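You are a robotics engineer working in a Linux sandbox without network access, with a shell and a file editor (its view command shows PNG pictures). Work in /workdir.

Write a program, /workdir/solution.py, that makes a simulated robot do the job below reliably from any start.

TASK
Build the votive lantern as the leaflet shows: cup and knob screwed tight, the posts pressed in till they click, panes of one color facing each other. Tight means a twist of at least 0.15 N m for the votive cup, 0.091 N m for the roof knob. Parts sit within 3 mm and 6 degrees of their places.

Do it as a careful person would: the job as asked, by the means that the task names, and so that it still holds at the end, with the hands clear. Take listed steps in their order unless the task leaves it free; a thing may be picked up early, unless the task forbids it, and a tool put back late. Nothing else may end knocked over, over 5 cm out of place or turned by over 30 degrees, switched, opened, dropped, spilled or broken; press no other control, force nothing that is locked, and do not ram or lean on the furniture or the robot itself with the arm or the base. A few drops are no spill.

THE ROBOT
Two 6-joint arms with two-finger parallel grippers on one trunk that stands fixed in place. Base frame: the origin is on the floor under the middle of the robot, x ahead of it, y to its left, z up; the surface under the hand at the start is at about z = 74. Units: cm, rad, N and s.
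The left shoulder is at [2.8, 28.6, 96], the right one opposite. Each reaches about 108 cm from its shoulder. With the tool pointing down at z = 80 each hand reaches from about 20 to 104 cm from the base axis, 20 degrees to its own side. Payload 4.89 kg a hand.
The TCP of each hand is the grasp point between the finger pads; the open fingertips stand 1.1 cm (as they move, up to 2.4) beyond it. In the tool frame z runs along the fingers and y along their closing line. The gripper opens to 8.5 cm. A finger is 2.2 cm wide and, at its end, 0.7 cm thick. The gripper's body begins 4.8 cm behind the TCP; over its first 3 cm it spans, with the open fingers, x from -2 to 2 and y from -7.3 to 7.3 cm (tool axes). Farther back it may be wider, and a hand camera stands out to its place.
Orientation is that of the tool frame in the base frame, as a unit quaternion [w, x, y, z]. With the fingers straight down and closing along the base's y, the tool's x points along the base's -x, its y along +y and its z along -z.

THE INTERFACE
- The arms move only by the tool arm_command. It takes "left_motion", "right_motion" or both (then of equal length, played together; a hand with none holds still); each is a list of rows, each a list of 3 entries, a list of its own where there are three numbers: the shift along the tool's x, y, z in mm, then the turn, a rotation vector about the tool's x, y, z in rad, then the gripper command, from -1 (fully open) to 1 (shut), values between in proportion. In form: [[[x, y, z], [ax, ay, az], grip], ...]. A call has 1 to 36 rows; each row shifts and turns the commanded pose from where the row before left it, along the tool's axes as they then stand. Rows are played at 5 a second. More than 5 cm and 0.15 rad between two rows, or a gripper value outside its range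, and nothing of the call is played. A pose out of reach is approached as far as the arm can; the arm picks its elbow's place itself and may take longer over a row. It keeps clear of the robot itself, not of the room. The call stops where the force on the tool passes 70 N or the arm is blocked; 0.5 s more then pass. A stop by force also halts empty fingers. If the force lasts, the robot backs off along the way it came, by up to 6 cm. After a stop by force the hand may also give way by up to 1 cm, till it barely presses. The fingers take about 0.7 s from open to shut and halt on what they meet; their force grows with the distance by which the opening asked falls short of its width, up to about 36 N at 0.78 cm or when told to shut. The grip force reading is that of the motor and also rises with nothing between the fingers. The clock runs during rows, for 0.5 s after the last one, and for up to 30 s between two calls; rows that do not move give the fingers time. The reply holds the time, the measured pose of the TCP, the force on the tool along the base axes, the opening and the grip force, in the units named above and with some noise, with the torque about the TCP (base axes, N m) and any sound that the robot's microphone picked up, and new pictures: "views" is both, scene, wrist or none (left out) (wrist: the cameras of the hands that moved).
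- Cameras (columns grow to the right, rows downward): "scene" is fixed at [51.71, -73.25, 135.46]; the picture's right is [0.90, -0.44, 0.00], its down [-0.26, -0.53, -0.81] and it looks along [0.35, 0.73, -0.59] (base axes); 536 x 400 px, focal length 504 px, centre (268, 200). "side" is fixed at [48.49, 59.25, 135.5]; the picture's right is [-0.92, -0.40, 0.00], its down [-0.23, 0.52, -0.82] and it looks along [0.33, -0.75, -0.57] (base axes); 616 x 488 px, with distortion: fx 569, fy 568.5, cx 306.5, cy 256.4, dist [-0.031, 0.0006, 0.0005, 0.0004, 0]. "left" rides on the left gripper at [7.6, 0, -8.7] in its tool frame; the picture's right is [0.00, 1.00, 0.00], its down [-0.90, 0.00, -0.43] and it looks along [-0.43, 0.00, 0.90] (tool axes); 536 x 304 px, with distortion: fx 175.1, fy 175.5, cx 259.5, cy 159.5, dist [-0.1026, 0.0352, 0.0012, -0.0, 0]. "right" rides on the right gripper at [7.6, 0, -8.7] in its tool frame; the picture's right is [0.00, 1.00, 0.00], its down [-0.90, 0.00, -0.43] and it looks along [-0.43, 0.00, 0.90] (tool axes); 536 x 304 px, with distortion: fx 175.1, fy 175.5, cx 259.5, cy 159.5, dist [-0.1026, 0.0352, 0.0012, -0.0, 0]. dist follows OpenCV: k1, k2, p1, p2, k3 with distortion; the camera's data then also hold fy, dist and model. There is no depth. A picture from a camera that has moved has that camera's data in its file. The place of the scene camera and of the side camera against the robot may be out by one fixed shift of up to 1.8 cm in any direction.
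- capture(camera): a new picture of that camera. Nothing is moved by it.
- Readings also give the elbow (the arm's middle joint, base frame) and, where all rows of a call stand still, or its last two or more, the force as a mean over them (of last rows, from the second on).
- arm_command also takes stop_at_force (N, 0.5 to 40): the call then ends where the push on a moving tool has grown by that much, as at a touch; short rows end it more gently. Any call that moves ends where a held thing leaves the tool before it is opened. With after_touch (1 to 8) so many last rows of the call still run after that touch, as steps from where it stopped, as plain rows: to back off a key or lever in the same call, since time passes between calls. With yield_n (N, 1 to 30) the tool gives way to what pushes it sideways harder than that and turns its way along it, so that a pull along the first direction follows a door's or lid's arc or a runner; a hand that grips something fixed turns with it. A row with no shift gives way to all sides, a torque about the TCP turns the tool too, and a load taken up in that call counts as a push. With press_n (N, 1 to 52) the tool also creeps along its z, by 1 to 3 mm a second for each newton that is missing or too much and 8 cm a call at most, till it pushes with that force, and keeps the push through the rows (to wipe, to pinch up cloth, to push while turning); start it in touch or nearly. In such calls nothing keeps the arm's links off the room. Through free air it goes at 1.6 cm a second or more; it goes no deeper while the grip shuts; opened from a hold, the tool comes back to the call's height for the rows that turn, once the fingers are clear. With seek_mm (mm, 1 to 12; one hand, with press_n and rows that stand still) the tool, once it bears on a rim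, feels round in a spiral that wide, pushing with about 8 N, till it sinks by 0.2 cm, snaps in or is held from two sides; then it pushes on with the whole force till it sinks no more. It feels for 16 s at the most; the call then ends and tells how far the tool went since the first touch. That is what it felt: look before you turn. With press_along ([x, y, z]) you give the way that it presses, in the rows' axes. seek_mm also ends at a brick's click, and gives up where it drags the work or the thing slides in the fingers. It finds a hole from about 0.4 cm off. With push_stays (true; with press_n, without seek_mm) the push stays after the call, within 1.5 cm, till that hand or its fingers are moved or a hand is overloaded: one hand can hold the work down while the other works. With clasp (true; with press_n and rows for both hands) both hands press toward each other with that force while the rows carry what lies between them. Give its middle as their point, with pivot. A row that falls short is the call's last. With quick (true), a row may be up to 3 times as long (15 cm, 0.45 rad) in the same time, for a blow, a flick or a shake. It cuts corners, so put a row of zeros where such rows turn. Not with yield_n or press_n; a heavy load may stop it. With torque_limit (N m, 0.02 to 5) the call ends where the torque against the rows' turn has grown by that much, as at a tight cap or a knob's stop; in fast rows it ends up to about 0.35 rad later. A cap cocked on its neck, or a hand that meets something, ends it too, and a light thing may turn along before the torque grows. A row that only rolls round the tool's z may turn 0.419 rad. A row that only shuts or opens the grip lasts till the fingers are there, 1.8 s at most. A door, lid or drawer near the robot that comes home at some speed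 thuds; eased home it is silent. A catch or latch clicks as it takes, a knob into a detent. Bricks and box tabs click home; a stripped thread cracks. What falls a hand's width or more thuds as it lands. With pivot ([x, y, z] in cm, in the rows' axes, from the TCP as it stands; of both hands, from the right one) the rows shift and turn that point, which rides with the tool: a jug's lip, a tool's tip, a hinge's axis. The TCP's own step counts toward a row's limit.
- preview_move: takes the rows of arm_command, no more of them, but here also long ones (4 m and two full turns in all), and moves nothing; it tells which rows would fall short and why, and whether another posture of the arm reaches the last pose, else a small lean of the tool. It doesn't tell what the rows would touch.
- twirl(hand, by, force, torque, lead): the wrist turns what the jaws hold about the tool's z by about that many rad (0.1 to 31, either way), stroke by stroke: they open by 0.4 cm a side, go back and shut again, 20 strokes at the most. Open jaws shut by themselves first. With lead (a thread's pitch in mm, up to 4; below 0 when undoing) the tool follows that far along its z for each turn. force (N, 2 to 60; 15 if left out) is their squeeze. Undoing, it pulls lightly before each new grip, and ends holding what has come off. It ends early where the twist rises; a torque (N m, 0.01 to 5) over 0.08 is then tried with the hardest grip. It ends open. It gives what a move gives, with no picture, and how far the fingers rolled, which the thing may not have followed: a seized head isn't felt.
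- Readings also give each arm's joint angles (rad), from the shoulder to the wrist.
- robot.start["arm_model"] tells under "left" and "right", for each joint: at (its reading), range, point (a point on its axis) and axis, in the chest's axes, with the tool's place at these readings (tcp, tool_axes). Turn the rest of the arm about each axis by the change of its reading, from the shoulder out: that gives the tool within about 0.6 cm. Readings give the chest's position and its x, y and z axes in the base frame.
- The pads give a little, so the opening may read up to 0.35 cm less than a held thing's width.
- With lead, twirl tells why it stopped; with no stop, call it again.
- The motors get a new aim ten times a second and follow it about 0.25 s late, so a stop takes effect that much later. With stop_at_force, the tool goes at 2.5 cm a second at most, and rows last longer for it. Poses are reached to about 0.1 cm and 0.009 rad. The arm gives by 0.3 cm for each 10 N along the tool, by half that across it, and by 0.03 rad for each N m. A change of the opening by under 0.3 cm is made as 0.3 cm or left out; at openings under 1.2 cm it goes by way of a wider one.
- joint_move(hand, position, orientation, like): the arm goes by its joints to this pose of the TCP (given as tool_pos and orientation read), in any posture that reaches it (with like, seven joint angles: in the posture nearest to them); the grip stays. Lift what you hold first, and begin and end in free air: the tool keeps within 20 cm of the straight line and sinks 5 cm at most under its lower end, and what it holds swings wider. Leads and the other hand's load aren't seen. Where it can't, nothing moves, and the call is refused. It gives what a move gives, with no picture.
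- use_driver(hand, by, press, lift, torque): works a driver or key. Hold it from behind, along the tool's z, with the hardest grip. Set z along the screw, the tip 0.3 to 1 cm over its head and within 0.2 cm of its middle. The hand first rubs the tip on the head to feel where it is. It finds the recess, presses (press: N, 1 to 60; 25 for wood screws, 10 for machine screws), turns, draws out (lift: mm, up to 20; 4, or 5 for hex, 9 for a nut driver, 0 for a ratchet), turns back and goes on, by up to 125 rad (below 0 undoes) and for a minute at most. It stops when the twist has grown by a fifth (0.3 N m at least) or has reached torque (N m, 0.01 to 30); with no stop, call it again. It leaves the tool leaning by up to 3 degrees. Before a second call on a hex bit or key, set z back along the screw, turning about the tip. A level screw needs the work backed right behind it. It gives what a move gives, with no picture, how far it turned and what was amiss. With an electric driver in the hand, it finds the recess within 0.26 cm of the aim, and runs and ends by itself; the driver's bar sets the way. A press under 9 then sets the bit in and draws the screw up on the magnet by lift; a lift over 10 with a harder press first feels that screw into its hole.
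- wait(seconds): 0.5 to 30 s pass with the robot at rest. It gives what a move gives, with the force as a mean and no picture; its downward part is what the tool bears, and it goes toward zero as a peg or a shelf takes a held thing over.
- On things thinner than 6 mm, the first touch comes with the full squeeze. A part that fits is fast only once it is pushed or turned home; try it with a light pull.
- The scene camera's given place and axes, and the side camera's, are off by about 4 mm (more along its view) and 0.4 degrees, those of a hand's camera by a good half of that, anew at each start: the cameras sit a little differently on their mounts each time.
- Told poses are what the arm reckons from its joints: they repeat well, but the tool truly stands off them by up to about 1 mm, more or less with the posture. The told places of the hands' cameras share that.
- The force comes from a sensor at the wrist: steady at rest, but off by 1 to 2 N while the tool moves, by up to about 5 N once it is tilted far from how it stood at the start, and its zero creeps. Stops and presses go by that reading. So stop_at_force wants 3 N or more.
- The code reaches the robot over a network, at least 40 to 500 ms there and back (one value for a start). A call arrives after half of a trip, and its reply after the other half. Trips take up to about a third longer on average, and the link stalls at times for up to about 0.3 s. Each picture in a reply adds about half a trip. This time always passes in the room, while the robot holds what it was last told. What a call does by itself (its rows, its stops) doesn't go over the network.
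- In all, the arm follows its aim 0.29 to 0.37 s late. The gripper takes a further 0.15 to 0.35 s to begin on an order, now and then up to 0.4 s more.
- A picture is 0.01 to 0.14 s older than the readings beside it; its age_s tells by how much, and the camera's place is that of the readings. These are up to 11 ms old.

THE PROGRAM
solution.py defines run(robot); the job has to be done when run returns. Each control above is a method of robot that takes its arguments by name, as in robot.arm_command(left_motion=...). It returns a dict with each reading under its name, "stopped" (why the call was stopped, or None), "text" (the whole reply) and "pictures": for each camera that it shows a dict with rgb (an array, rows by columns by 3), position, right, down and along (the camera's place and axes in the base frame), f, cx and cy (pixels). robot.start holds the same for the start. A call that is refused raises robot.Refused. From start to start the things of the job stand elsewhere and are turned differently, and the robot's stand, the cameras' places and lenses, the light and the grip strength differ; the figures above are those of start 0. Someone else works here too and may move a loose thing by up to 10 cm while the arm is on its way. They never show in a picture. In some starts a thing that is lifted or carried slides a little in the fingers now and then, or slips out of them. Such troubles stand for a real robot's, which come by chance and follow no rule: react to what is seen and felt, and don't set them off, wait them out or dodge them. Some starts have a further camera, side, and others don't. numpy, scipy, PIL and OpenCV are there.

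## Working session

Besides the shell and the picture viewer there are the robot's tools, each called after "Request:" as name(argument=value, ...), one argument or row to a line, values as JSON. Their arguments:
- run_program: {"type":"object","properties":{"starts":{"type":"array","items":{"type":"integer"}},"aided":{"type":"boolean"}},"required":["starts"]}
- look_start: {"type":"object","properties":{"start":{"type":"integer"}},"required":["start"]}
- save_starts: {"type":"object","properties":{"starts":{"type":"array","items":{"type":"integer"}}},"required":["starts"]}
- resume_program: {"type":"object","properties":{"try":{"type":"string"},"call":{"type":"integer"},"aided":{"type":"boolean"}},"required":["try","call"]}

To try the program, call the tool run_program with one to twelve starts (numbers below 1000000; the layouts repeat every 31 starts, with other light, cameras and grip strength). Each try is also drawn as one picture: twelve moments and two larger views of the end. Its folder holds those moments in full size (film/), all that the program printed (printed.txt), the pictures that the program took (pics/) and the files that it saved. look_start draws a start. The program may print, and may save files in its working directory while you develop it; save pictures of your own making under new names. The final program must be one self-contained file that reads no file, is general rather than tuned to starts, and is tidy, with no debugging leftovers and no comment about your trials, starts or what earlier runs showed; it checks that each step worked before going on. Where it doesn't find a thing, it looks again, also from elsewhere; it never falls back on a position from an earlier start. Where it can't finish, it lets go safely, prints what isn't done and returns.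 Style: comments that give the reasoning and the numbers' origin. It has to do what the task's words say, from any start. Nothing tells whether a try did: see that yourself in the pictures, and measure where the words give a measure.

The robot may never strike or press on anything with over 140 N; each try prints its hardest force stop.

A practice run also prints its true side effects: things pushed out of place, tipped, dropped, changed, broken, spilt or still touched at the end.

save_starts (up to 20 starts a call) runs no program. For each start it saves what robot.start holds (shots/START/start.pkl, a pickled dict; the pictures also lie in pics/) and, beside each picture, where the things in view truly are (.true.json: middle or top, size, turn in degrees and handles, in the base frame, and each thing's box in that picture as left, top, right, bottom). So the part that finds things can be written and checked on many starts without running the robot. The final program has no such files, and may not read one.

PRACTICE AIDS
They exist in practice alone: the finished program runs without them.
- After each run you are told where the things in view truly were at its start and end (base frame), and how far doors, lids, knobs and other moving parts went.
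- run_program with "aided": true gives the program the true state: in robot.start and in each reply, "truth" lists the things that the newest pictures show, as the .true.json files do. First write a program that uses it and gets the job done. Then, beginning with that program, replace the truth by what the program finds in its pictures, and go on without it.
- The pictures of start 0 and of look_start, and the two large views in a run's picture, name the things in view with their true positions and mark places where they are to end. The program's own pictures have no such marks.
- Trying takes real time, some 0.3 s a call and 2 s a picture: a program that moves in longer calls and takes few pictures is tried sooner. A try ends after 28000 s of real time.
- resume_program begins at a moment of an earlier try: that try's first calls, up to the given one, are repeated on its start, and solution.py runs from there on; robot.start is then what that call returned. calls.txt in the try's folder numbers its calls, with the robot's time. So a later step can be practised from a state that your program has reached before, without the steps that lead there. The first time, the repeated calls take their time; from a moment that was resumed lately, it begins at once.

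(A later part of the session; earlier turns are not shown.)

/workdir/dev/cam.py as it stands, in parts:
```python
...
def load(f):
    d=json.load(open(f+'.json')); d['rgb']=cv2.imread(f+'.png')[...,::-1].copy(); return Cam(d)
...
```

View /workdir/tmp/b.png

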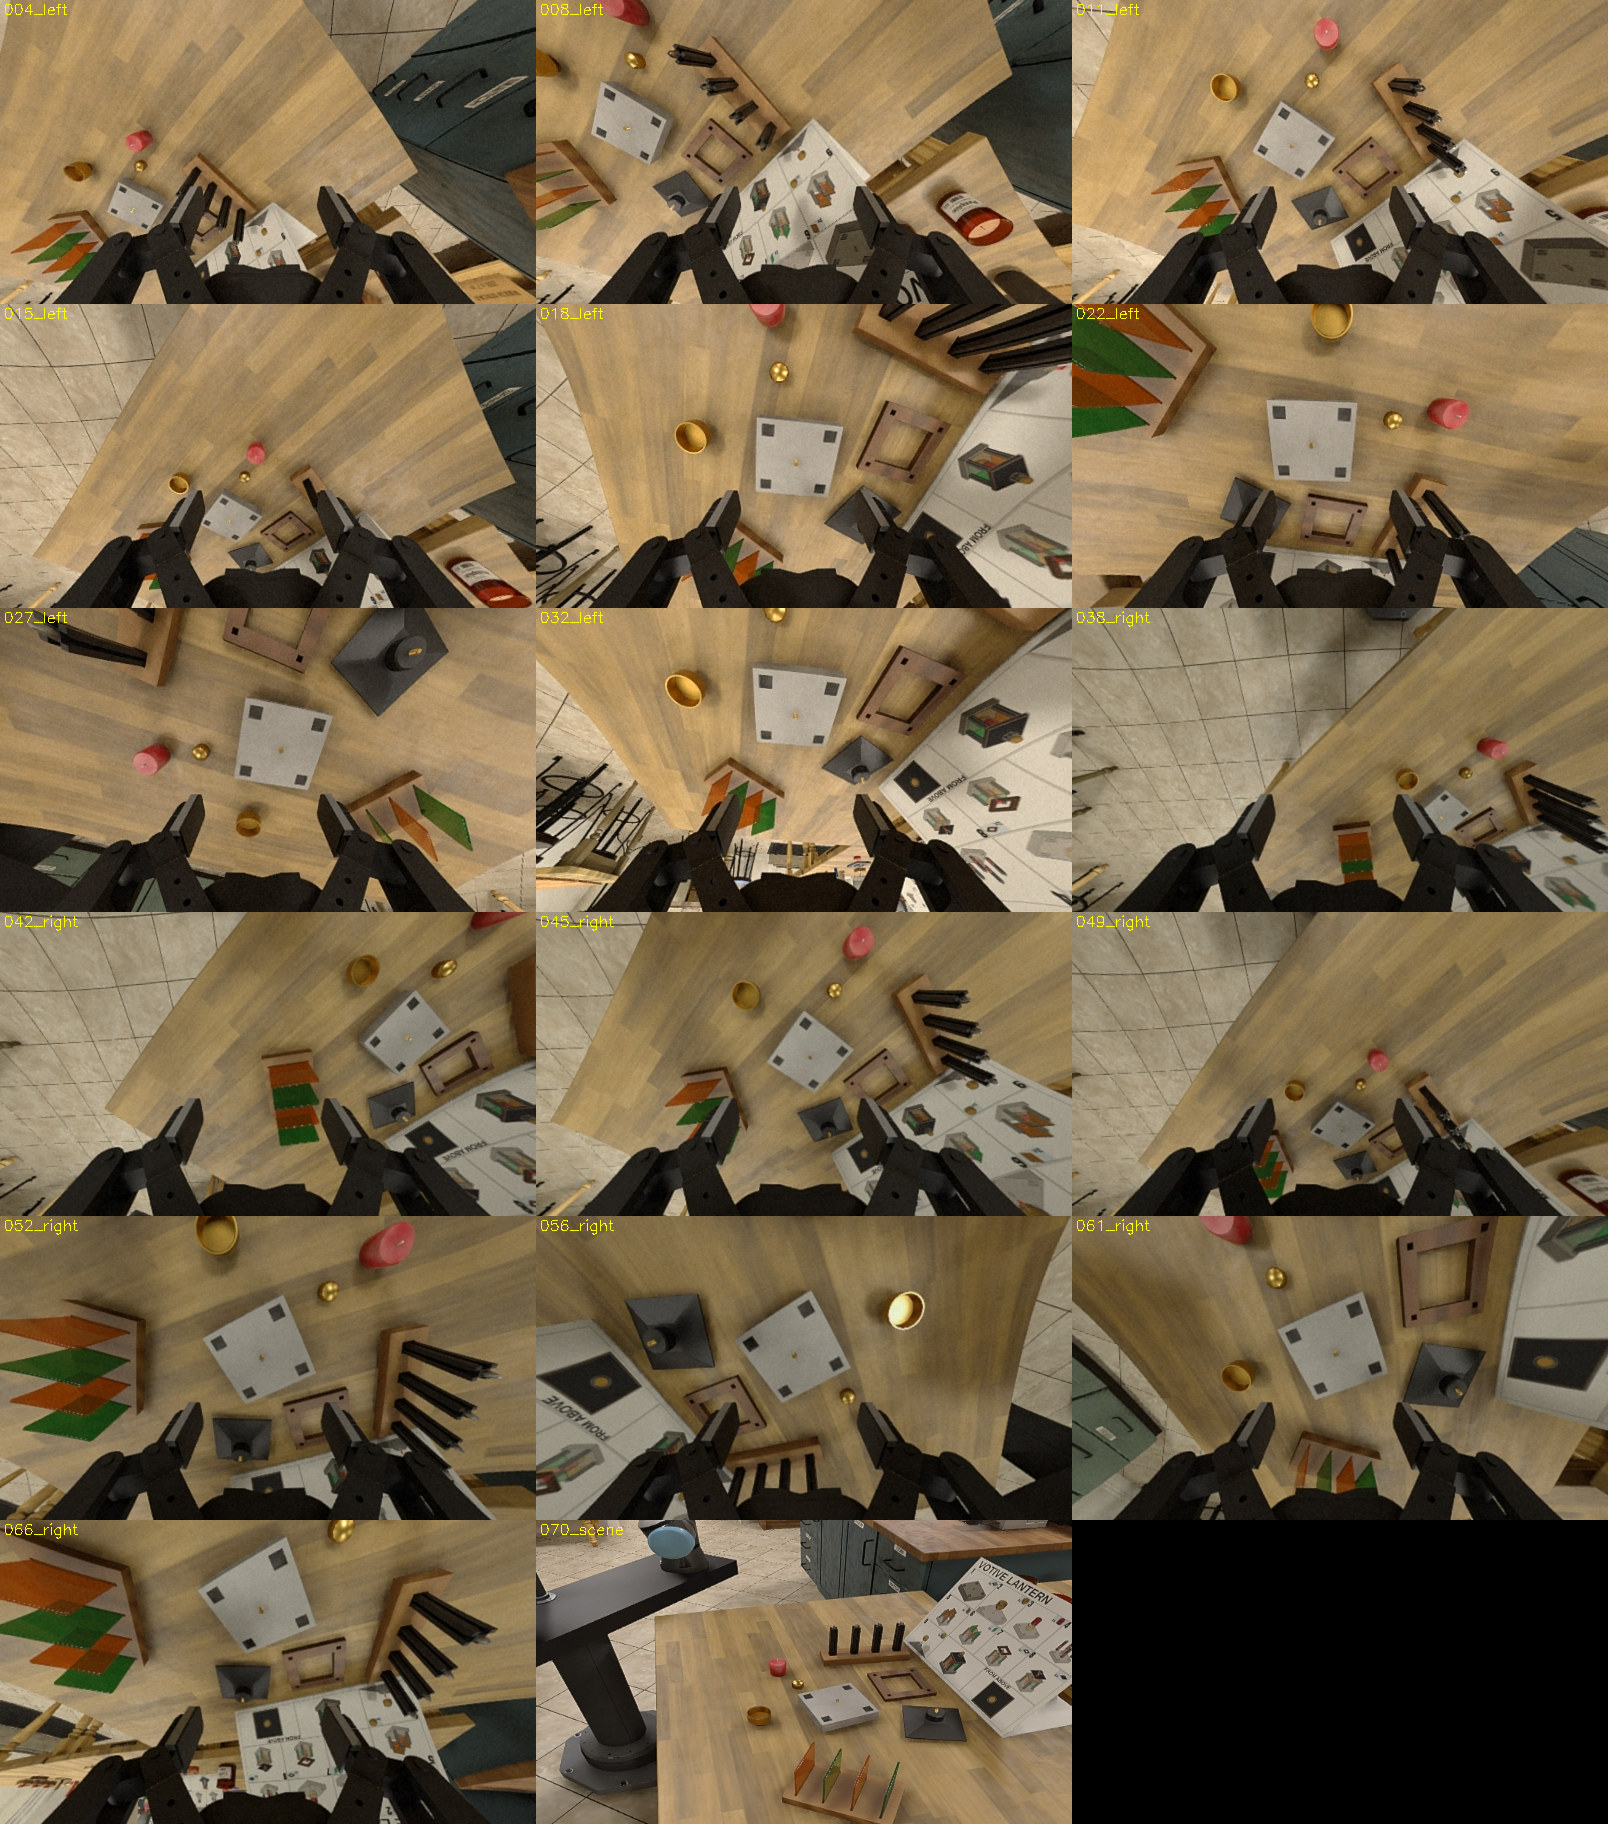

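```bash
cd /workdir; ls; ls dev tmp runs | head -120; cat dev/lib1.py; cat dev/cam.py
```

```text
dev
pics
runs
shots
solution.py
start0
tmp
dev:
cam.py
ex1.py
ex2.py
ex3.py
ex4.py
ex5.py
ex6.py
ex7.py
ex8.py
lib0.py
lib1.py

runs:
003_start0
004_start0
005_start0
006_start0
007_start0
008_start0
009_start0
010_start1
010_start11
010_start16
010_start2
010_start21
010_start23
010_start26
010_start3
010_start4
010_start6
010_start8
010_start9

tmp:
a.png
b.png
crop.py
g.py
m1.png
m2.png
m3.png
mont.py
import math, pickle, os, time
import numpy as np, cv2
from scipy.spatial.transform import Rotation as Rot
def rotz(a): return Rot.from_rotvec([0,0,a]).as_matrix()
def rotv(v): return Rot.from_rotvec(v).as_matrix()
DOWN=np.array([[-1.,0,0],[0,1,0],[0,0,-1]])
def tool_R(yaw,tilt=0.): return rotz(yaw)@rotv([0,-tilt,0])@DOWN
def q2R(q): return Rot.from_quat([q[1],q[2],q[3],q[0]]).as_matrix()
def wrap(a,p): return (a+p/2)%p-p/2
LOG=[]
Z=[0,0,0]
def G(op): return float(np.clip(1-2*op/8.5,-1,1))
class Arm:
    def __init__(s,robot,h):
        s.r=robot; s.h=h; s.last=robot.start; s.g=-1.; s.p,s.R=s.pose()
    def pose(s): return np.array(s.last[s.h+'_tool_pos'],float), q2R(s.last[s.h+'_orientation'])
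    def show(s,tag=''):
        r=s.last;h=s.h
        extra=[l for l in r['text'].split('\n') if not any(l.startswith(k) for k in ('t:','left_','right_','chest','left joints','right joints'))]
        print(tag,'t',r['t'],r[h+'_tool_pos'],'F',r[h+'_contact_force'],'T',r[h+'_ft_torque'],'op',r[h+'_opening'],r[h+'_finger_force'],extra)
    def cmd(s,rows,**kw):
        for i in range(0,len(rows),36):
            s.last=s.r.arm_command(**{s.h+'_motion':rows[i:i+36]},**kw)
            if s.last['stopped']: break
        return s.last
    def move(s,p,R=None,step=4.,tag=None,**kw):
        p=np.array(p,float); R=s.R if R is None else R
        rv=Rot.from_matrix(s.R.T@R).as_rotvec()
        n=max(1,math.ceil(np.linalg.norm(p-s.p)/step),math.ceil(np.linalg.norm(rv)/0.14))
        out=[];Rc=s.R
        for i in range(n):
            out.append([(Rc.T@(p-s.p)/n*10).tolist(),(rv/n).tolist(),s.g]); Rc=Rc@rotv(rv/n)
        r=s.cmd(out,**kw)
        pp,RR=s.pose()
        if r['stopped']:
            if "row's line" in r['stopped']:
                d=(p-s.p)/np.linalg.norm(p-s.p); s.p=s.p+d*((pp-s.p)@d); s.R=R
            else: s.p,s.R=pp,RR
        elif 'press_n' in kw: s.p,s.R=pp,RR
        else:
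            s.p,s.R=p,R
            if np.linalg.norm(pp-p)>0.13: print('  off',np.round(pp-p,2),np.round(Rot.from_matrix(RR.T@R).as_rotvec(),3)); np.linalg.norm(pp-p)>0.4 and s.show('   ')
        if tag or r['stopped']: s.show(tag or '')
        return r
    def up(s,dz,**kw): return s.move(s.p+[0,0,dz],**kw)
    def z(s,z,**kw): return s.move([s.p[0],s.p[1],z],**kw)
    def grip(s,op,tag=None):
        s.g=G(op); s.cmd([[Z,Z,s.g]])
        if tag: s.show(tag)
    def press(s,n,rows=3,tag='press',**kw):
        s.cmd([[Z,Z,s.g]]*rows,press_n=n,press_along=(s.R.T@[0,0,-1.]).tolist(),**kw); s.show(tag); s.p,s.R=s.pose()
    def twirl(s,**kw):
        s.last=s.r.twirl(hand=s.h,**kw); s.show('twirl'); s.p,s.R=s.pose(); s.g=G(s.last[s.h+'_opening'])
    def snap(s,tag='',cam=None):
        r=s.r.capture(camera=cam or s.h)
        LOG.append((tag,cam or s.h,dict(r),{k:v for k,v in s.last.items() if k!='pictures'}))
        return r
def save(name='log.pkl'): pickle.dump(LOG,open(name,'wb'))
def tr(r,*names):
    for t in r['truth']:
        if any(n in t['name'] for n in names): print('    ',t['name'],t['centre'],t['yaw'],t['tilt'],t['foot_top_z'])
import numpy as np, cv2, pickle, json
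class Cam:
    def __init__(s,d):
        s.p=np.array(d['position'],float); R=np.array([d['right'],d['down'],d['along']],float)
        u,_,vt=np.linalg.svd(R); s.R=u@vt
        s.fx=d['f']; s.fy=d.get('fy',d['f']); s.c=np.array([d['cx'],d['cy']]); s.d=np.array(d.get('dist',[0]*5),float); s.rgb=d.get('rgb')
    def proj(s,P):
        q=(np.asarray(P,float)-s.p)@s.R.T; x=q[...,0]/q[...,2]; y=q[...,1]/q[...,2]
        k1,k2,p1,p2,k3=s.d; r2=x*x+y*y; k=1+r2*(k1+r2*(k2+r2*k3))
        return np.stack([s.fx*(x*k+2*p1*x*y+p2*(r2+2*x*x)),s.fy*(y*k+p1*(r2+2*y*y)+2*p2*x*y)],-1)+s.c
    def ray(s,uv):
        K=np.array([[s.fx,0,s.c[0]],[0,s.fy,s.c[1]],[0,0,1]])
        n=cv2.undistortPointsIter(np.array(uv,float).reshape(-1,1,2),K,s.d,None,None,(3,50,1e-9)).reshape(-1,2)
        return np.c_[n,np.ones(len(n))]@s.R
    def back(s,uv,z):
        d=s.ray(uv); return s.p+d*((z-s.p[2])/d[:,2])[:,None]
def load(f):
    d=json.load(open(f+'.json')); d['rgb']=cv2.imread(f+'.png')[...,::-1].copy(); return Cam(d)
def ortho(c,cx,cy,z,half,res,yaw=0):
    n=int(2*half/res); g=(np.arange(n)-n/2+.5)*res
    A,B=np.meshgrid(g,-g)
    X=cx+A*np.cos(yaw)-B*np.sin(yaw); Y=cy+A*np.sin(yaw)+B*np.cos(yaw)
    uv=c.proj(np.stack([X,Y,0*X+z],-1)).astype(np.float32)
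    return cv2.remap(c.rgb,uv[...,0],uv[...,1],cv2.INTER_CUBIC)
def grid(im,half,res,step=1):
    im=im.copy(); n=im.shape[0]
    for k in np.arange(-int(half),int(half)+1,step):
        i=int(round(n/2+k/res-.5))
        if 0<=i<n:
            im[i,::4]=(0,255,255); im[::4,i]=(0,255,255)
    return im
```

```bash
cd /workdir; cat dev/ex8.py; cat tmp/mont.py; cat shots/0/pics/000_scene.true.json | head -c 5000
```

```text
def run(robot):
    A={'left':Arm(robot,'left'),'right':Arm(robot,'right')}
    T={}
    def note(r):
        for t in r['truth']: T[(t['name'],tuple(t['centre']))]=t
    note(robot.start)
    def look(a,p,R,tag):
        a.move(p,R); a.cmd([[Z,Z,a.g]]); note(a.snap(tag))
    A['right'].move([40,-52,103],tool_R(0))
    for h,s in (('left',1),('right',-1)):
        a=A[h]
        for p in ([62,30*s,101],[84,30*s,99],[80,5*s,99],[60,5*s,101]): look(a,p,tool_R(0),'survey')
        B=[t for t in T.values() if t['name']=='lantern base'][0]['centre']
        o=np.array([6,42*s]); d=np.array(B[:2])-o; hd=math.atan2(d[1],d[0]); e=d/np.linalg.norm(d)
        def at(back,z):
            r=min(np.linalg.norm(d)-back,87); return list(o+e*r)+[z]
        look(a,at(0,91),tool_R(hd),'cal'); look(a,at(0,91),tool_R(hd+1.5),'cal'); a.move(at(0,91),tool_R(hd)); look(a,at(0,91),tool_R(hd-1.5),'cal');  a.move(at(0,91),tool_R(hd)); look(a,at(-3,94),tool_R(hd,0.4),'cal')
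        a.move([55,30*s,103],tool_R(0)); a.move([40,52*s,103],tool_R(0))
    note(a.snap('fixed','scene'))
    LOG.append(('truth',list(T.values()),robot.start))
    save()
import sys,cv2,numpy as np,os
# mont.py out cols scale [crop x0,y0,x1,y1] files...
out,cols,s=sys.argv[1],int(sys.argv[2]),float(sys.argv[3]); fs=sys.argv[4:]
crop=None
if ',' in fs[0]: crop=list(map(int,fs[0].split(','))); fs=fs[1:]
ims=[]
for f in fs:
    im=cv2.imread(f)
    if crop: im=im[crop[1]:crop[3],crop[0]:crop[2]]
    im=cv2.resize(im,None,fx=s,fy=s,interpolation=cv2.INTER_CUBIC)
    if ims: im=cv2.resize(im,ims[0].shape[1::-1])
    cv2.putText(im,os.path.basename(f)[:-4],(3,14),0,.5,(0,255,255),1); ims.append(im)
while len(ims)%cols: ims.append(ims[0]*0)
cv2.imwrite(out,np.vstack([np.hstack(ims[k:k+cols]) for k in range(0,len(ims),cols)]))
{"time_s": 0.0, "things": [{"name": "lantern base", "centre": [79.6, -5.2, 76.0], "size": [11.8, 11.8, 4.0], "yaw": 177.0, "tilt": 0, "foot_top_z": [74.0, 78.0], "box": [204, 202, 285, 265]}, {"name": "votive candle", "centre": [78.7, -18.8, 76.1], "size": [3.8, 3.8, 4.3], "yaw": -48.0, "tilt": 0, "foot_top_z": [74.0, 78.3], "box": [259, 260, 282, 294]}, {"name": "orange glass pane", "centre": [74.1, -37.8, 79.3], "size": [7.7, 0.3, 9.5], "yaw": -63.0, "tilt": 0, "foot_top_z": [74.6, 84.1], "box": [279, 325, 331, 393]}, {"name": "green glass pane", "centre": [78.0, -35.8, 79.3], "size": [7.7, 0.3, 9.5], "yaw": -63.0, "tilt": 0, "foot_top_z": [74.6, 84.1], "box": [297, 305, 348, 370]}, {"name": "orange glass pane", "centre": [81.9, -33.8, 79.3], "size": [7.7, 0.3, 9.5], "yaw": -63.0, "tilt": 0, "foot_top_z": [74.6, 84.1], "box": [314, 286, 365, 349]}, {"name": "green glass pane", "centre": [85.9, -31.8, 79.3], "size": [7.7, 0.3, 9.5], "yaw": -63.0, "tilt":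 0, "foot_top_z": [74.6, 84.1], "box": [329, 269, 379, 330]}, {"name": "lantern top frame", "centre": [97.2, -2.6, 74.6], "size": [11.2, 11.2, 1.2], "yaw": -85.0, "tilt": 0, "foot_top_z": [74.0, 75.2], "box": [279, 181, 355, 230]}, {"name": "lantern roof", "centre": [94.9, -16.3, 76.8], "size": [10.8, 10.8, 5.7], "yaw": -83.0, "tilt": 0, "foot_top_z": [74.0, 79.7], "box": [303, 220, 386, 273]}, {"name": "votive cup", "centre": [83.2, 25.4, 75.7], "size": [4.6, 4.6, 3.4], "yaw": 41.0, "tilt": 0, "foot_top_z": [74.0, 77.4], "box": [194, 141, 215, 160]}, {"name": "lantern post", "centre": [72.8, 9.3, 80.5], "size": [1.6, 1.6, 11.9], "yaw": 6.0, "tilt": 0, "foot_top_z": [74.6, 86.5], "box": [174, 154, 189, 200]}, {"name": "lantern post", "centre": [77.8, 9.9, 80.5], "size": [1.6, 1.6, 11.9], "yaw": 6.0, "tilt": 0, "foot_top_z": [74.6, 86.5], "box": [197, 147, 211, 193]}, {"name": "lantern post", "centre": [82.7, 10.4, 80.5], "size": [1.6, 1.6, 11.9], "yaw": 6.0, "tilt": 0, "foot_top_z": [74.6, 86.5], "box": [219, 140, 232, 185]}, {"name": "lantern post", "centre": [87.7, 11.0, 80.5], "size": [1.6, 1.6, 11.9], "yaw": 6.0, "tilt": 0, "foot_top_z": [74.6, 86.5], "box": [241, 134, 252, 178]}, {"name": "roof knob", "centre": [91.3, 23.0, 75.0], "size": [2.6, 2.6, 2.0], "yaw": -152.0, "tilt": 0, "foot_top_z": [74.0, 76.1], "box": [235, 147, 242, 158]}, {"name": "lantern post holder", "centre": [80.3, 10.2, 75.2], "size": [20.0, 5.6, 2.4], "yaw": 6.0, "tilt": 0, "foot_top_z": [74.0, 76.4], "box": [167, 168, 264, 217]}]}
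```

View /workdir/start0/pics/000_scene.png

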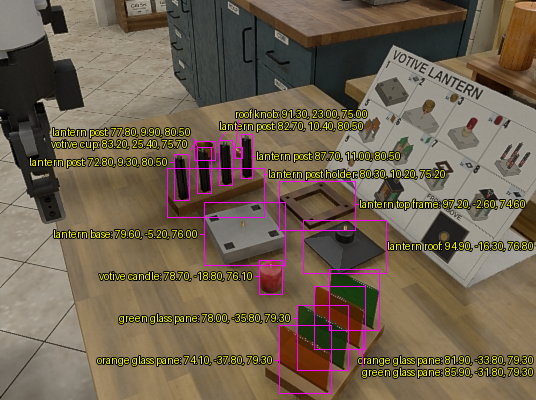

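```bash
cd /workdir; ls runs/010_start1/pics | head -30; python3 tmp/mont.py tmp/a.png 3 1 $(ls runs/010_start1/pics/*.png | tail -17 | head -12); python3 - <<'E'
import pickle,json
s=pickle.load(open('shots/0/start.pkl','rb'))
print(s.keys())
print(json.dumps(s['arm_model'])[:2500])
E
```

```text
000_left.json
000_left.png
000_right.json
000_right.png
000_scene.json
000_scene.png
000_side.json
000_side.png
005_left.json
005_left.png
008_left.json
008_left.png
012_left.json
012_left.png
015_left.json
015_left.png
019_left.json
019_left.png
023_left.json
023_left.png
028_left.json
028_left.png
033_left.json
033_left.png
040_right.json
040_right.png
043_right.json
043_right.png
047_right.json
047_right.png
dict_keys(['stopped', 'text', 't', 'left_tool_pos', 'left_orientation', 'left_contact_force', 'left_ft_torque', 'left_opening', 'left_finger_force', 'left_joint angles', 'left_elbow', 'right_tool_pos', 'right_orientation', 'right_contact_force', 'right_ft_torque', 'right_opening', 'right_finger_force', 'right_joint angles', 'right_elbow', 'chest position', 'chest axes', 'pictures', 'arm_model'])
{"left": {"at": [0.23021, 0.10856, 0.0, 1.78338, 1.89211, 1.57062, 0.23021], "range": [[-2.96706, 2.96706], [-1.65806, 1.95477], [0.0, 0.0], [0.03491, 2.86234], [-1.15192, 4.76475], [-2.96706, 2.96706], [-3.05433, 3.05433]], "point": [[6.0, 42.0, 0.0], [2.85, 28.56, 0.0], [2.85, 28.56, 0.0], [10.32, 40.27, 42.25], [46.54, 31.78, 29.88], [43.64, 19.42, 29.88], [53.38, 17.14, 19.88]], "axis": [[0.0, 0.0, -1.0], [0.2281, 0.9736, 0.0], [0.0, 0.0, 0.0], [0.2281, 0.9736, 0.0], [-0.2281, -0.9736, 0.0], [0.9736, -0.2281, 0.0003], [-0.0002, 0.0002, 1.0]], "slides": [false, false, false, false, false, false, false], "tcp": [53.38, 17.13, 5.68], "tool_axes": [[-1.0, -0.0001, -0.0002], [-0.0001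, 1.0, -0.0002], [0.0002, -0.0002, -1.0]]}, "right": {"at": [0.07138, -0.08535, 0.0, 1.82666, 1.74184, 1.5708, 0.07191], "range": [[-2.96706, 2.96706], [-1.65806, 1.95477], [0.0, 0.0], [0.03491, 2.86234], [-1.15192, 4.76475], [-2.96706, 2.96706], [-3.05433, 3.05433]], "point": [[6.0, -42.0, 0.0], [5.02, -28.24, 0.0], [5.02, -28.24, 0.0], [2.33, -41.56, 42.34], [40.87, -38.81, 35.7], [39.96, -26.14, 35.7], [49.94, -25.43, 25.7]], "axis": [[0.0, 0.0, 1.0], [-0.0713, 0.9975, 0.0], [0.0, 0.0, 0.0], [-0.0713, 0.9975, 0.0], [0.0713, -0.9975, 0.0], [-0.9975, -0.0713, -0.0005], [0.0005, 0.0, -1.0]], "slides": [false, false, false, false, false, false, false], "tcp": [49.95, -25.43, 11.5], "tool_axes": [[-1.0, 0.0006, -0.0005], [0.0006, 1.0, 0.0], [0.0005, 0.0, -1.0]]}}
```

View /workdir/tmp/a.png

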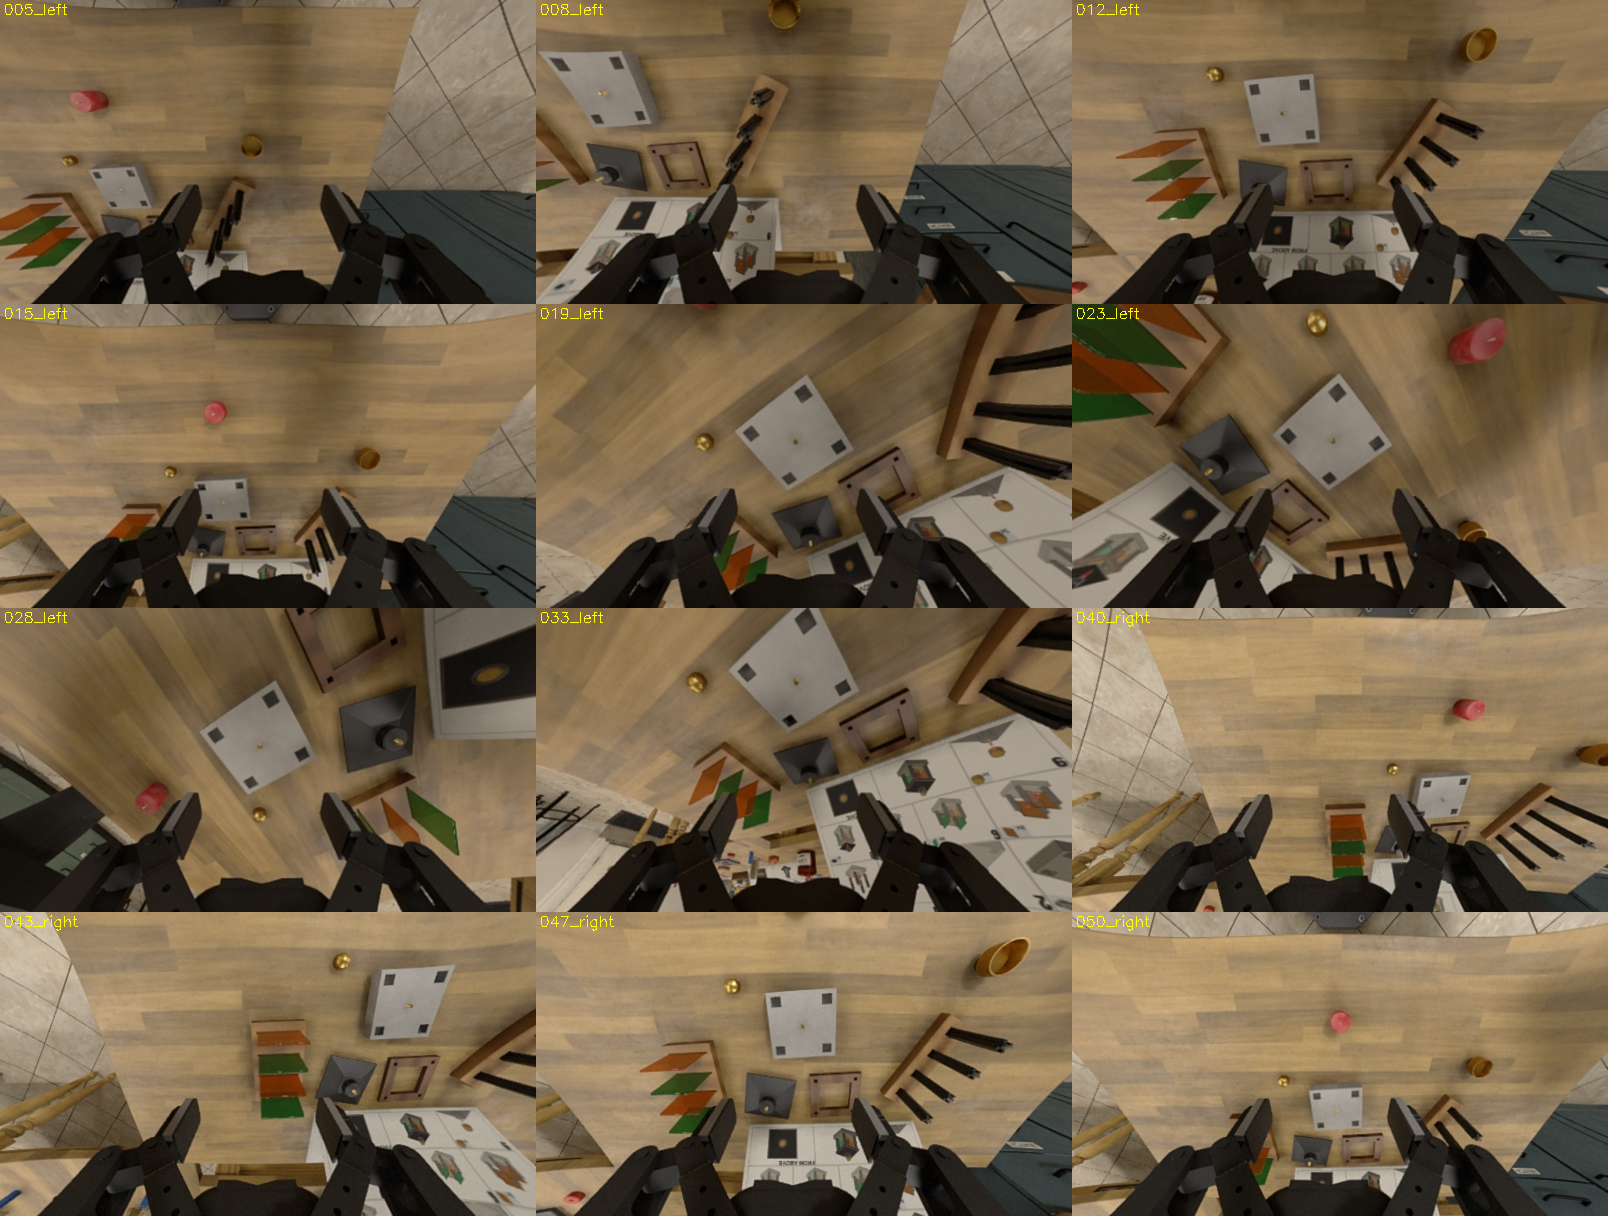

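```bash
cd /workdir; python3 - <<'E'
import pickle,json,glob,numpy as np
ch=[]
for k in range(31):
    s=pickle.load(open(f'shots/{k}/start.pkl','rb'))
    ch.append(s['chest position']+s['left_tool_pos']+s['right_tool_pos']+s['left_orientation']+s['right_orientation'])
ch=np.array(ch); print(ch.min(0)); print(ch.max(0))
for f in sorted(glob.glob('runs/010_*/log.pkl')):
    L=pickle.load(open(f,'rb'))
    T=L[-1][1]
    print(f,sorted(set(t['name'] for t in T if not any(w in t['name'] for w in ('lantern','pane','votive','knob')))),[ (t['name'],t['centre'],t['size'],t['yaw'],t['tilt'],t['foot_top_z']) for t in T if 'leaf' in t['name'] or 'instr' in t['name']])
L=pickle.load(open('runs/003_start0/log.pkl','rb'))
print([l[0] for l in L])
for l in L:
    for t in l[1].get('truth',[]) if isinstance(l[1],dict) else l[2].get('truth',[]):
        if 'leaf' in t['name'].lower() or 'instr' in t['name']: print(t)
for r in ('004','006','007','008','009'):
    L=pickle.load(open(f'runs/{r}_start0/log.pkl','rb')); print(r,[(l[0],l[1]) if isinstance(l[1],str) else l[0] for l in L])
E
```

```text
[-3.000e-02 -2.000e-02  9.598e+01  4.963e+01  9.510e+00  9.870e+01
  3.846e+01 -6.151e+01  9.959e+01 -1.000e-03  0.000e+00  1.000e+00
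 -1.000e-03  0.000e+00 -1.000e-03  1.000e+00  0.000e+00]
[ 3.0000e-02  2.0000e-02  9.6020e+01  7.1840e+01  4.3800e+01  1.0969e+02
  6.9240e+01 -1.1700e+01  1.1148e+02  1.0000e-03  1.0000e-03  1.0000e+00
  0.0000e+00  1.0000e-03  1.0000e-03  1.0000e+00  1.0000e-03]
runs/010_start1/log.pkl [] [('lantern leaflet', [112.3, 4.7, 87.3], [42.0, 19.3, 26.5], -89.0, 0, [74.0, 100.5])]
runs/010_start11/log.pkl [] [('lantern leaflet', [113.4, -13.1, 87.3], [42.0, 19.3, 26.5], -90.0, 0, [74.0, 100.5])]
runs/010_start16/log.pkl [] [('lantern leaflet', [117.4, -12.4, 87.3], [42.0, 19.3, 26.5], -93.0, 0, [74.0, 100.5])]
runs/010_start2/log.pkl [] [('lantern leaflet', [112.4, -3.0, 87.3], [42.0, 19.3, 26.5], -90.0, 0, [74.0, 100.5])]
runs/010_start21/log.pkl [] [('lantern leaflet', [112.3, -11.4, 87.3], [42.0, 19.3, 26.5], -89.0, 0, [74.0, 100.5])]
runs/010_start23/log.pkl [] [('lantern leaflet', [105.3, 25.9, 87.3], [42.0, 19.3, 26.5], -43.0, 0, [74.0, 100.5])]
runs/010_start26/log.pkl [] [('lantern leaflet', [112.2, -2.4, 87.3], [42.0, 19.3, 26.5], -89.0, 0, [74.0, 100.5])]
runs/010_start3/log.pkl [] [('lantern leaflet', [112.2, -6.5, 87.3], [42.0, 19.3, 26.5], -91.0, 0, [74.0, 100.5])]
runs/010_start4/log.pkl [] [('lantern leaflet', [113.0, 6.9, 87.3], [42.0, 19.3, 26.5], -90.0, 0, [74.0, 100.5])]
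runs/010_start6/log.pkl [] [('lantern leaflet', [111.6, -16.9, 87.3], [42.0, 19.3, 26.5], -89.0, 0, [74.0, 100.5])]
runs/010_start8/log.pkl [] [('lantern leaflet', [117.8, 7.4, 87.3], [42.0, 19.3, 26.5], -90.0, 0, [74.0, 100.5])]
runs/010_start9/log.pkl [] [('lantern leaflet', [112.3, -1.8, 87.3], [42.0, 19.3, 26.5], -88.0, 0, [74.0, 100.5])]
['a', 'post', 'post', 'post', 'post', 'post', 'cup', 'knob', 'wide', 'base', 'base', 'base', 'base', 'base', 'base', 'frame', 'roof', 'candle', 'candle', 'pane', 'pane', 'leaflet', 'leaflet', '', '']
{'name': 'lantern leaflet', 'centre': [116.4, -12.5, 87.3], 'size': [42.0, 19.3, 26.5], 'yaw': -87.0, 'tilt': 0, 'foot_top_z': [74.0, 100.5]}
{'name': 'lantern leaflet', 'centre': [116.4, -12.5, 87.3], 'size': [42.0, 19.3, 26.5], 'yaw': -87.0, 'tilt': 0, 'foot_top_z': [74.0, 100.5]}
{'name': 'lantern leaflet', 'centre': [116.4, -12.5, 87.3], 'size': [42.0, 19.3, 26.5], 'yaw': -87.0, 'tilt': 0, 'foot_top_z': [74.0, 100.5]}
{'name': 'lantern leaflet', 'centre': [116.4, -12.5, 87.3], 'size': [42.0, 19.3, 26.5], 'yaw': -87.0, 'tilt': 0, 'foot_top_z': [74.0, 100.5]}
{'name': 'lantern leaflet', 'centre': [116.4, -12.5, 87.3], 'size': [42.0, 19.3, 26.5], 'yaw': -87.0, 'tilt': 0, 'foot_top_z': [74.0, 100.5]}
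004 [('g-0.5', 'left'), ('g0', 'left'), ('g0.5', 'left'), ('g0.7', 'left'), ('g0.9', 'left'), ('g1', 'left'), ('g-1', 'left'), ('cupgrip', 'left'), ('cupheld', 'left'), ('cupover', 'left'), ('', 'side'), ('', 'side'), ('', 'side'), ('', 'side'), ('', 'side'), ('', 'left'), ('', 'side')]
006 [('post', 'left'), ('post', 'left'), ('postover', 'left'), ('postin', 'left'), ('post', 'left'), ('post', 'left'), ('post', 'left'), ('postover', 'left'), ('postin', 'left'), ('post', 'left'), ('post', 'left'), ('post', 'left'), ('postover', 'left'), ('postin', 'left'), ('post', 'left'), ('post', 'left'), ('post', 'left'), ('postover', 'left'), ('postin', 'left'), ('post', 'left'), ('posts', 'left'), ('posts', 'left'), ('end', 'side'), ('shape', 'side'), ('shape', 'side'), ('shape', 'side'), ('shape', 'side'), ('shape', 'side'), ('shape', 'side')]
007 [('overpin', 'left'), ('onpin', 'left'), ('', 'left'), ('shape', 'side'), ('shape', 'side'), ('shape', 'side'), ('shape', 'side'), ('shape', 'side'), ('shape', 'side'), ('pane', 'right'), ('pane', 'right'), ('pane', 'right'), ('paneover', 'right'), ('paneover', 'side'), ('panein', 'right'), ('pane', 'right'), ('pane', 'right'), ('pane', 'right'), ('pane', 'right'), ('paneover', 'right'), ('paneover', 'side'), ('panein', 'right'), ('pane', 'right'), ('pane', 'right'), ('pane', 'right'), ('pane', 'right'), ('paneover', 'right'), ('paneover', 'side'), ('panein', 'right'), ('pane', 'right'), ('pane', 'right'), ('pane', 'right'), ('pane', 'right'), ('paneover', 'right'), ('paneover', 'side'), ('panein', 'right'), ('pane', 'right'), ('lantern', 'right'), ('end', 'side')]
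008 [('frame', 'right'), ('frame', 'right'), ('frame', 'right'), ('frameover', 'right'), ('frameover', 'side'), ('framein', 'right'), ('frame', 'right'), ('', 'side'), ('roof', 'right'), ('roof', 'right'), ('roof', 'right'), ('roof', 'scene'), ('roofover', 'right'), ('roofover', 'side'), ('roofunder', 'left'), ('roofin', 'right'), ('roof', 'right'), ('knob', 'left'), ('knob', 'left'), ('knob', 'left'), ('knobover', 'left'), ('knobon', 'left'), ('', 'side'), ('', 'side'), ('', 'side')]
009 [('roof', 'right'), ('roof', 'right'), ('roof', 'right'), ('roof', 'scene'), ('roofover', 'right'), ('roofover', 'side'), ('roofunder', 'left'), ('roofin', 'right'), ('roof', 'right'), ('knob', 'left'), ('knob', 'left'), ('knob', 'left'), ('knobover', 'left'), ('knobon', 'left'), ('', 'side'), ('', 'side'), ('', 'side'), ('', 'side'), ('', 'side')]
```

```bash
cd /workdir; mkdir -p dev/src; cat > tmp/logmont.py <<'E'
import sys,pickle,cv2,numpy as np
# logmont.py out cols scale run:idx[:x0,y0,x1,y1] ...
out,cols,s=sys.argv[1],int(sys.argv[2]),float(sys.argv[3]); ims=[]; C={}
for a in sys.argv[4:]:
    p=a.split(':'); 
    if p[0] not in C: C[p[0]]=pickle.load(open(f'runs/{p[0]}/log.pkl','rb'))
    l=C[p[0]][int(p[1])]; r=[x for x in l if isinstance(x,dict) and 'pictures' in x][0]
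    im=list(r['pictures'].values())[0]['rgb'][...,::-1]
    if len(p)>2: x0,y0,x1,y1=map(int,p[2].split(',')); im=im[y0:y1,x0:x1]
    im=cv2.resize(im,None,fx=s,fy=s,interpolation=cv2.INTER_CUBIC)
    if ims: im=cv2.resize(im,ims[0].shape[1::-1])
    cv2.putText(im,a.split(':')[0][:3]+':'+p[1]+' '+l[0],(3,14),0,.5,(0,255,255),1); ims.append(im)
while len(ims)%cols: ims.append(ims[0]*0)
cv2.imwrite(out,np.vstack([np.hstack(ims[k:k+cols]) for k in range(0,len(ims),cols)]))
E
C=130,40,390,260
python3 tmp/logmont.py tmp/a.png 3 2 004_start0:7:$C 004_start0:9:$C 006_start0:1:$C 006_start0:17:$C 007_start0:12:$C 007_start0:35:$C 008_start0:3:$C 009_start0:4:$C 009_start0:12:$C
```

```text
(no output)
```

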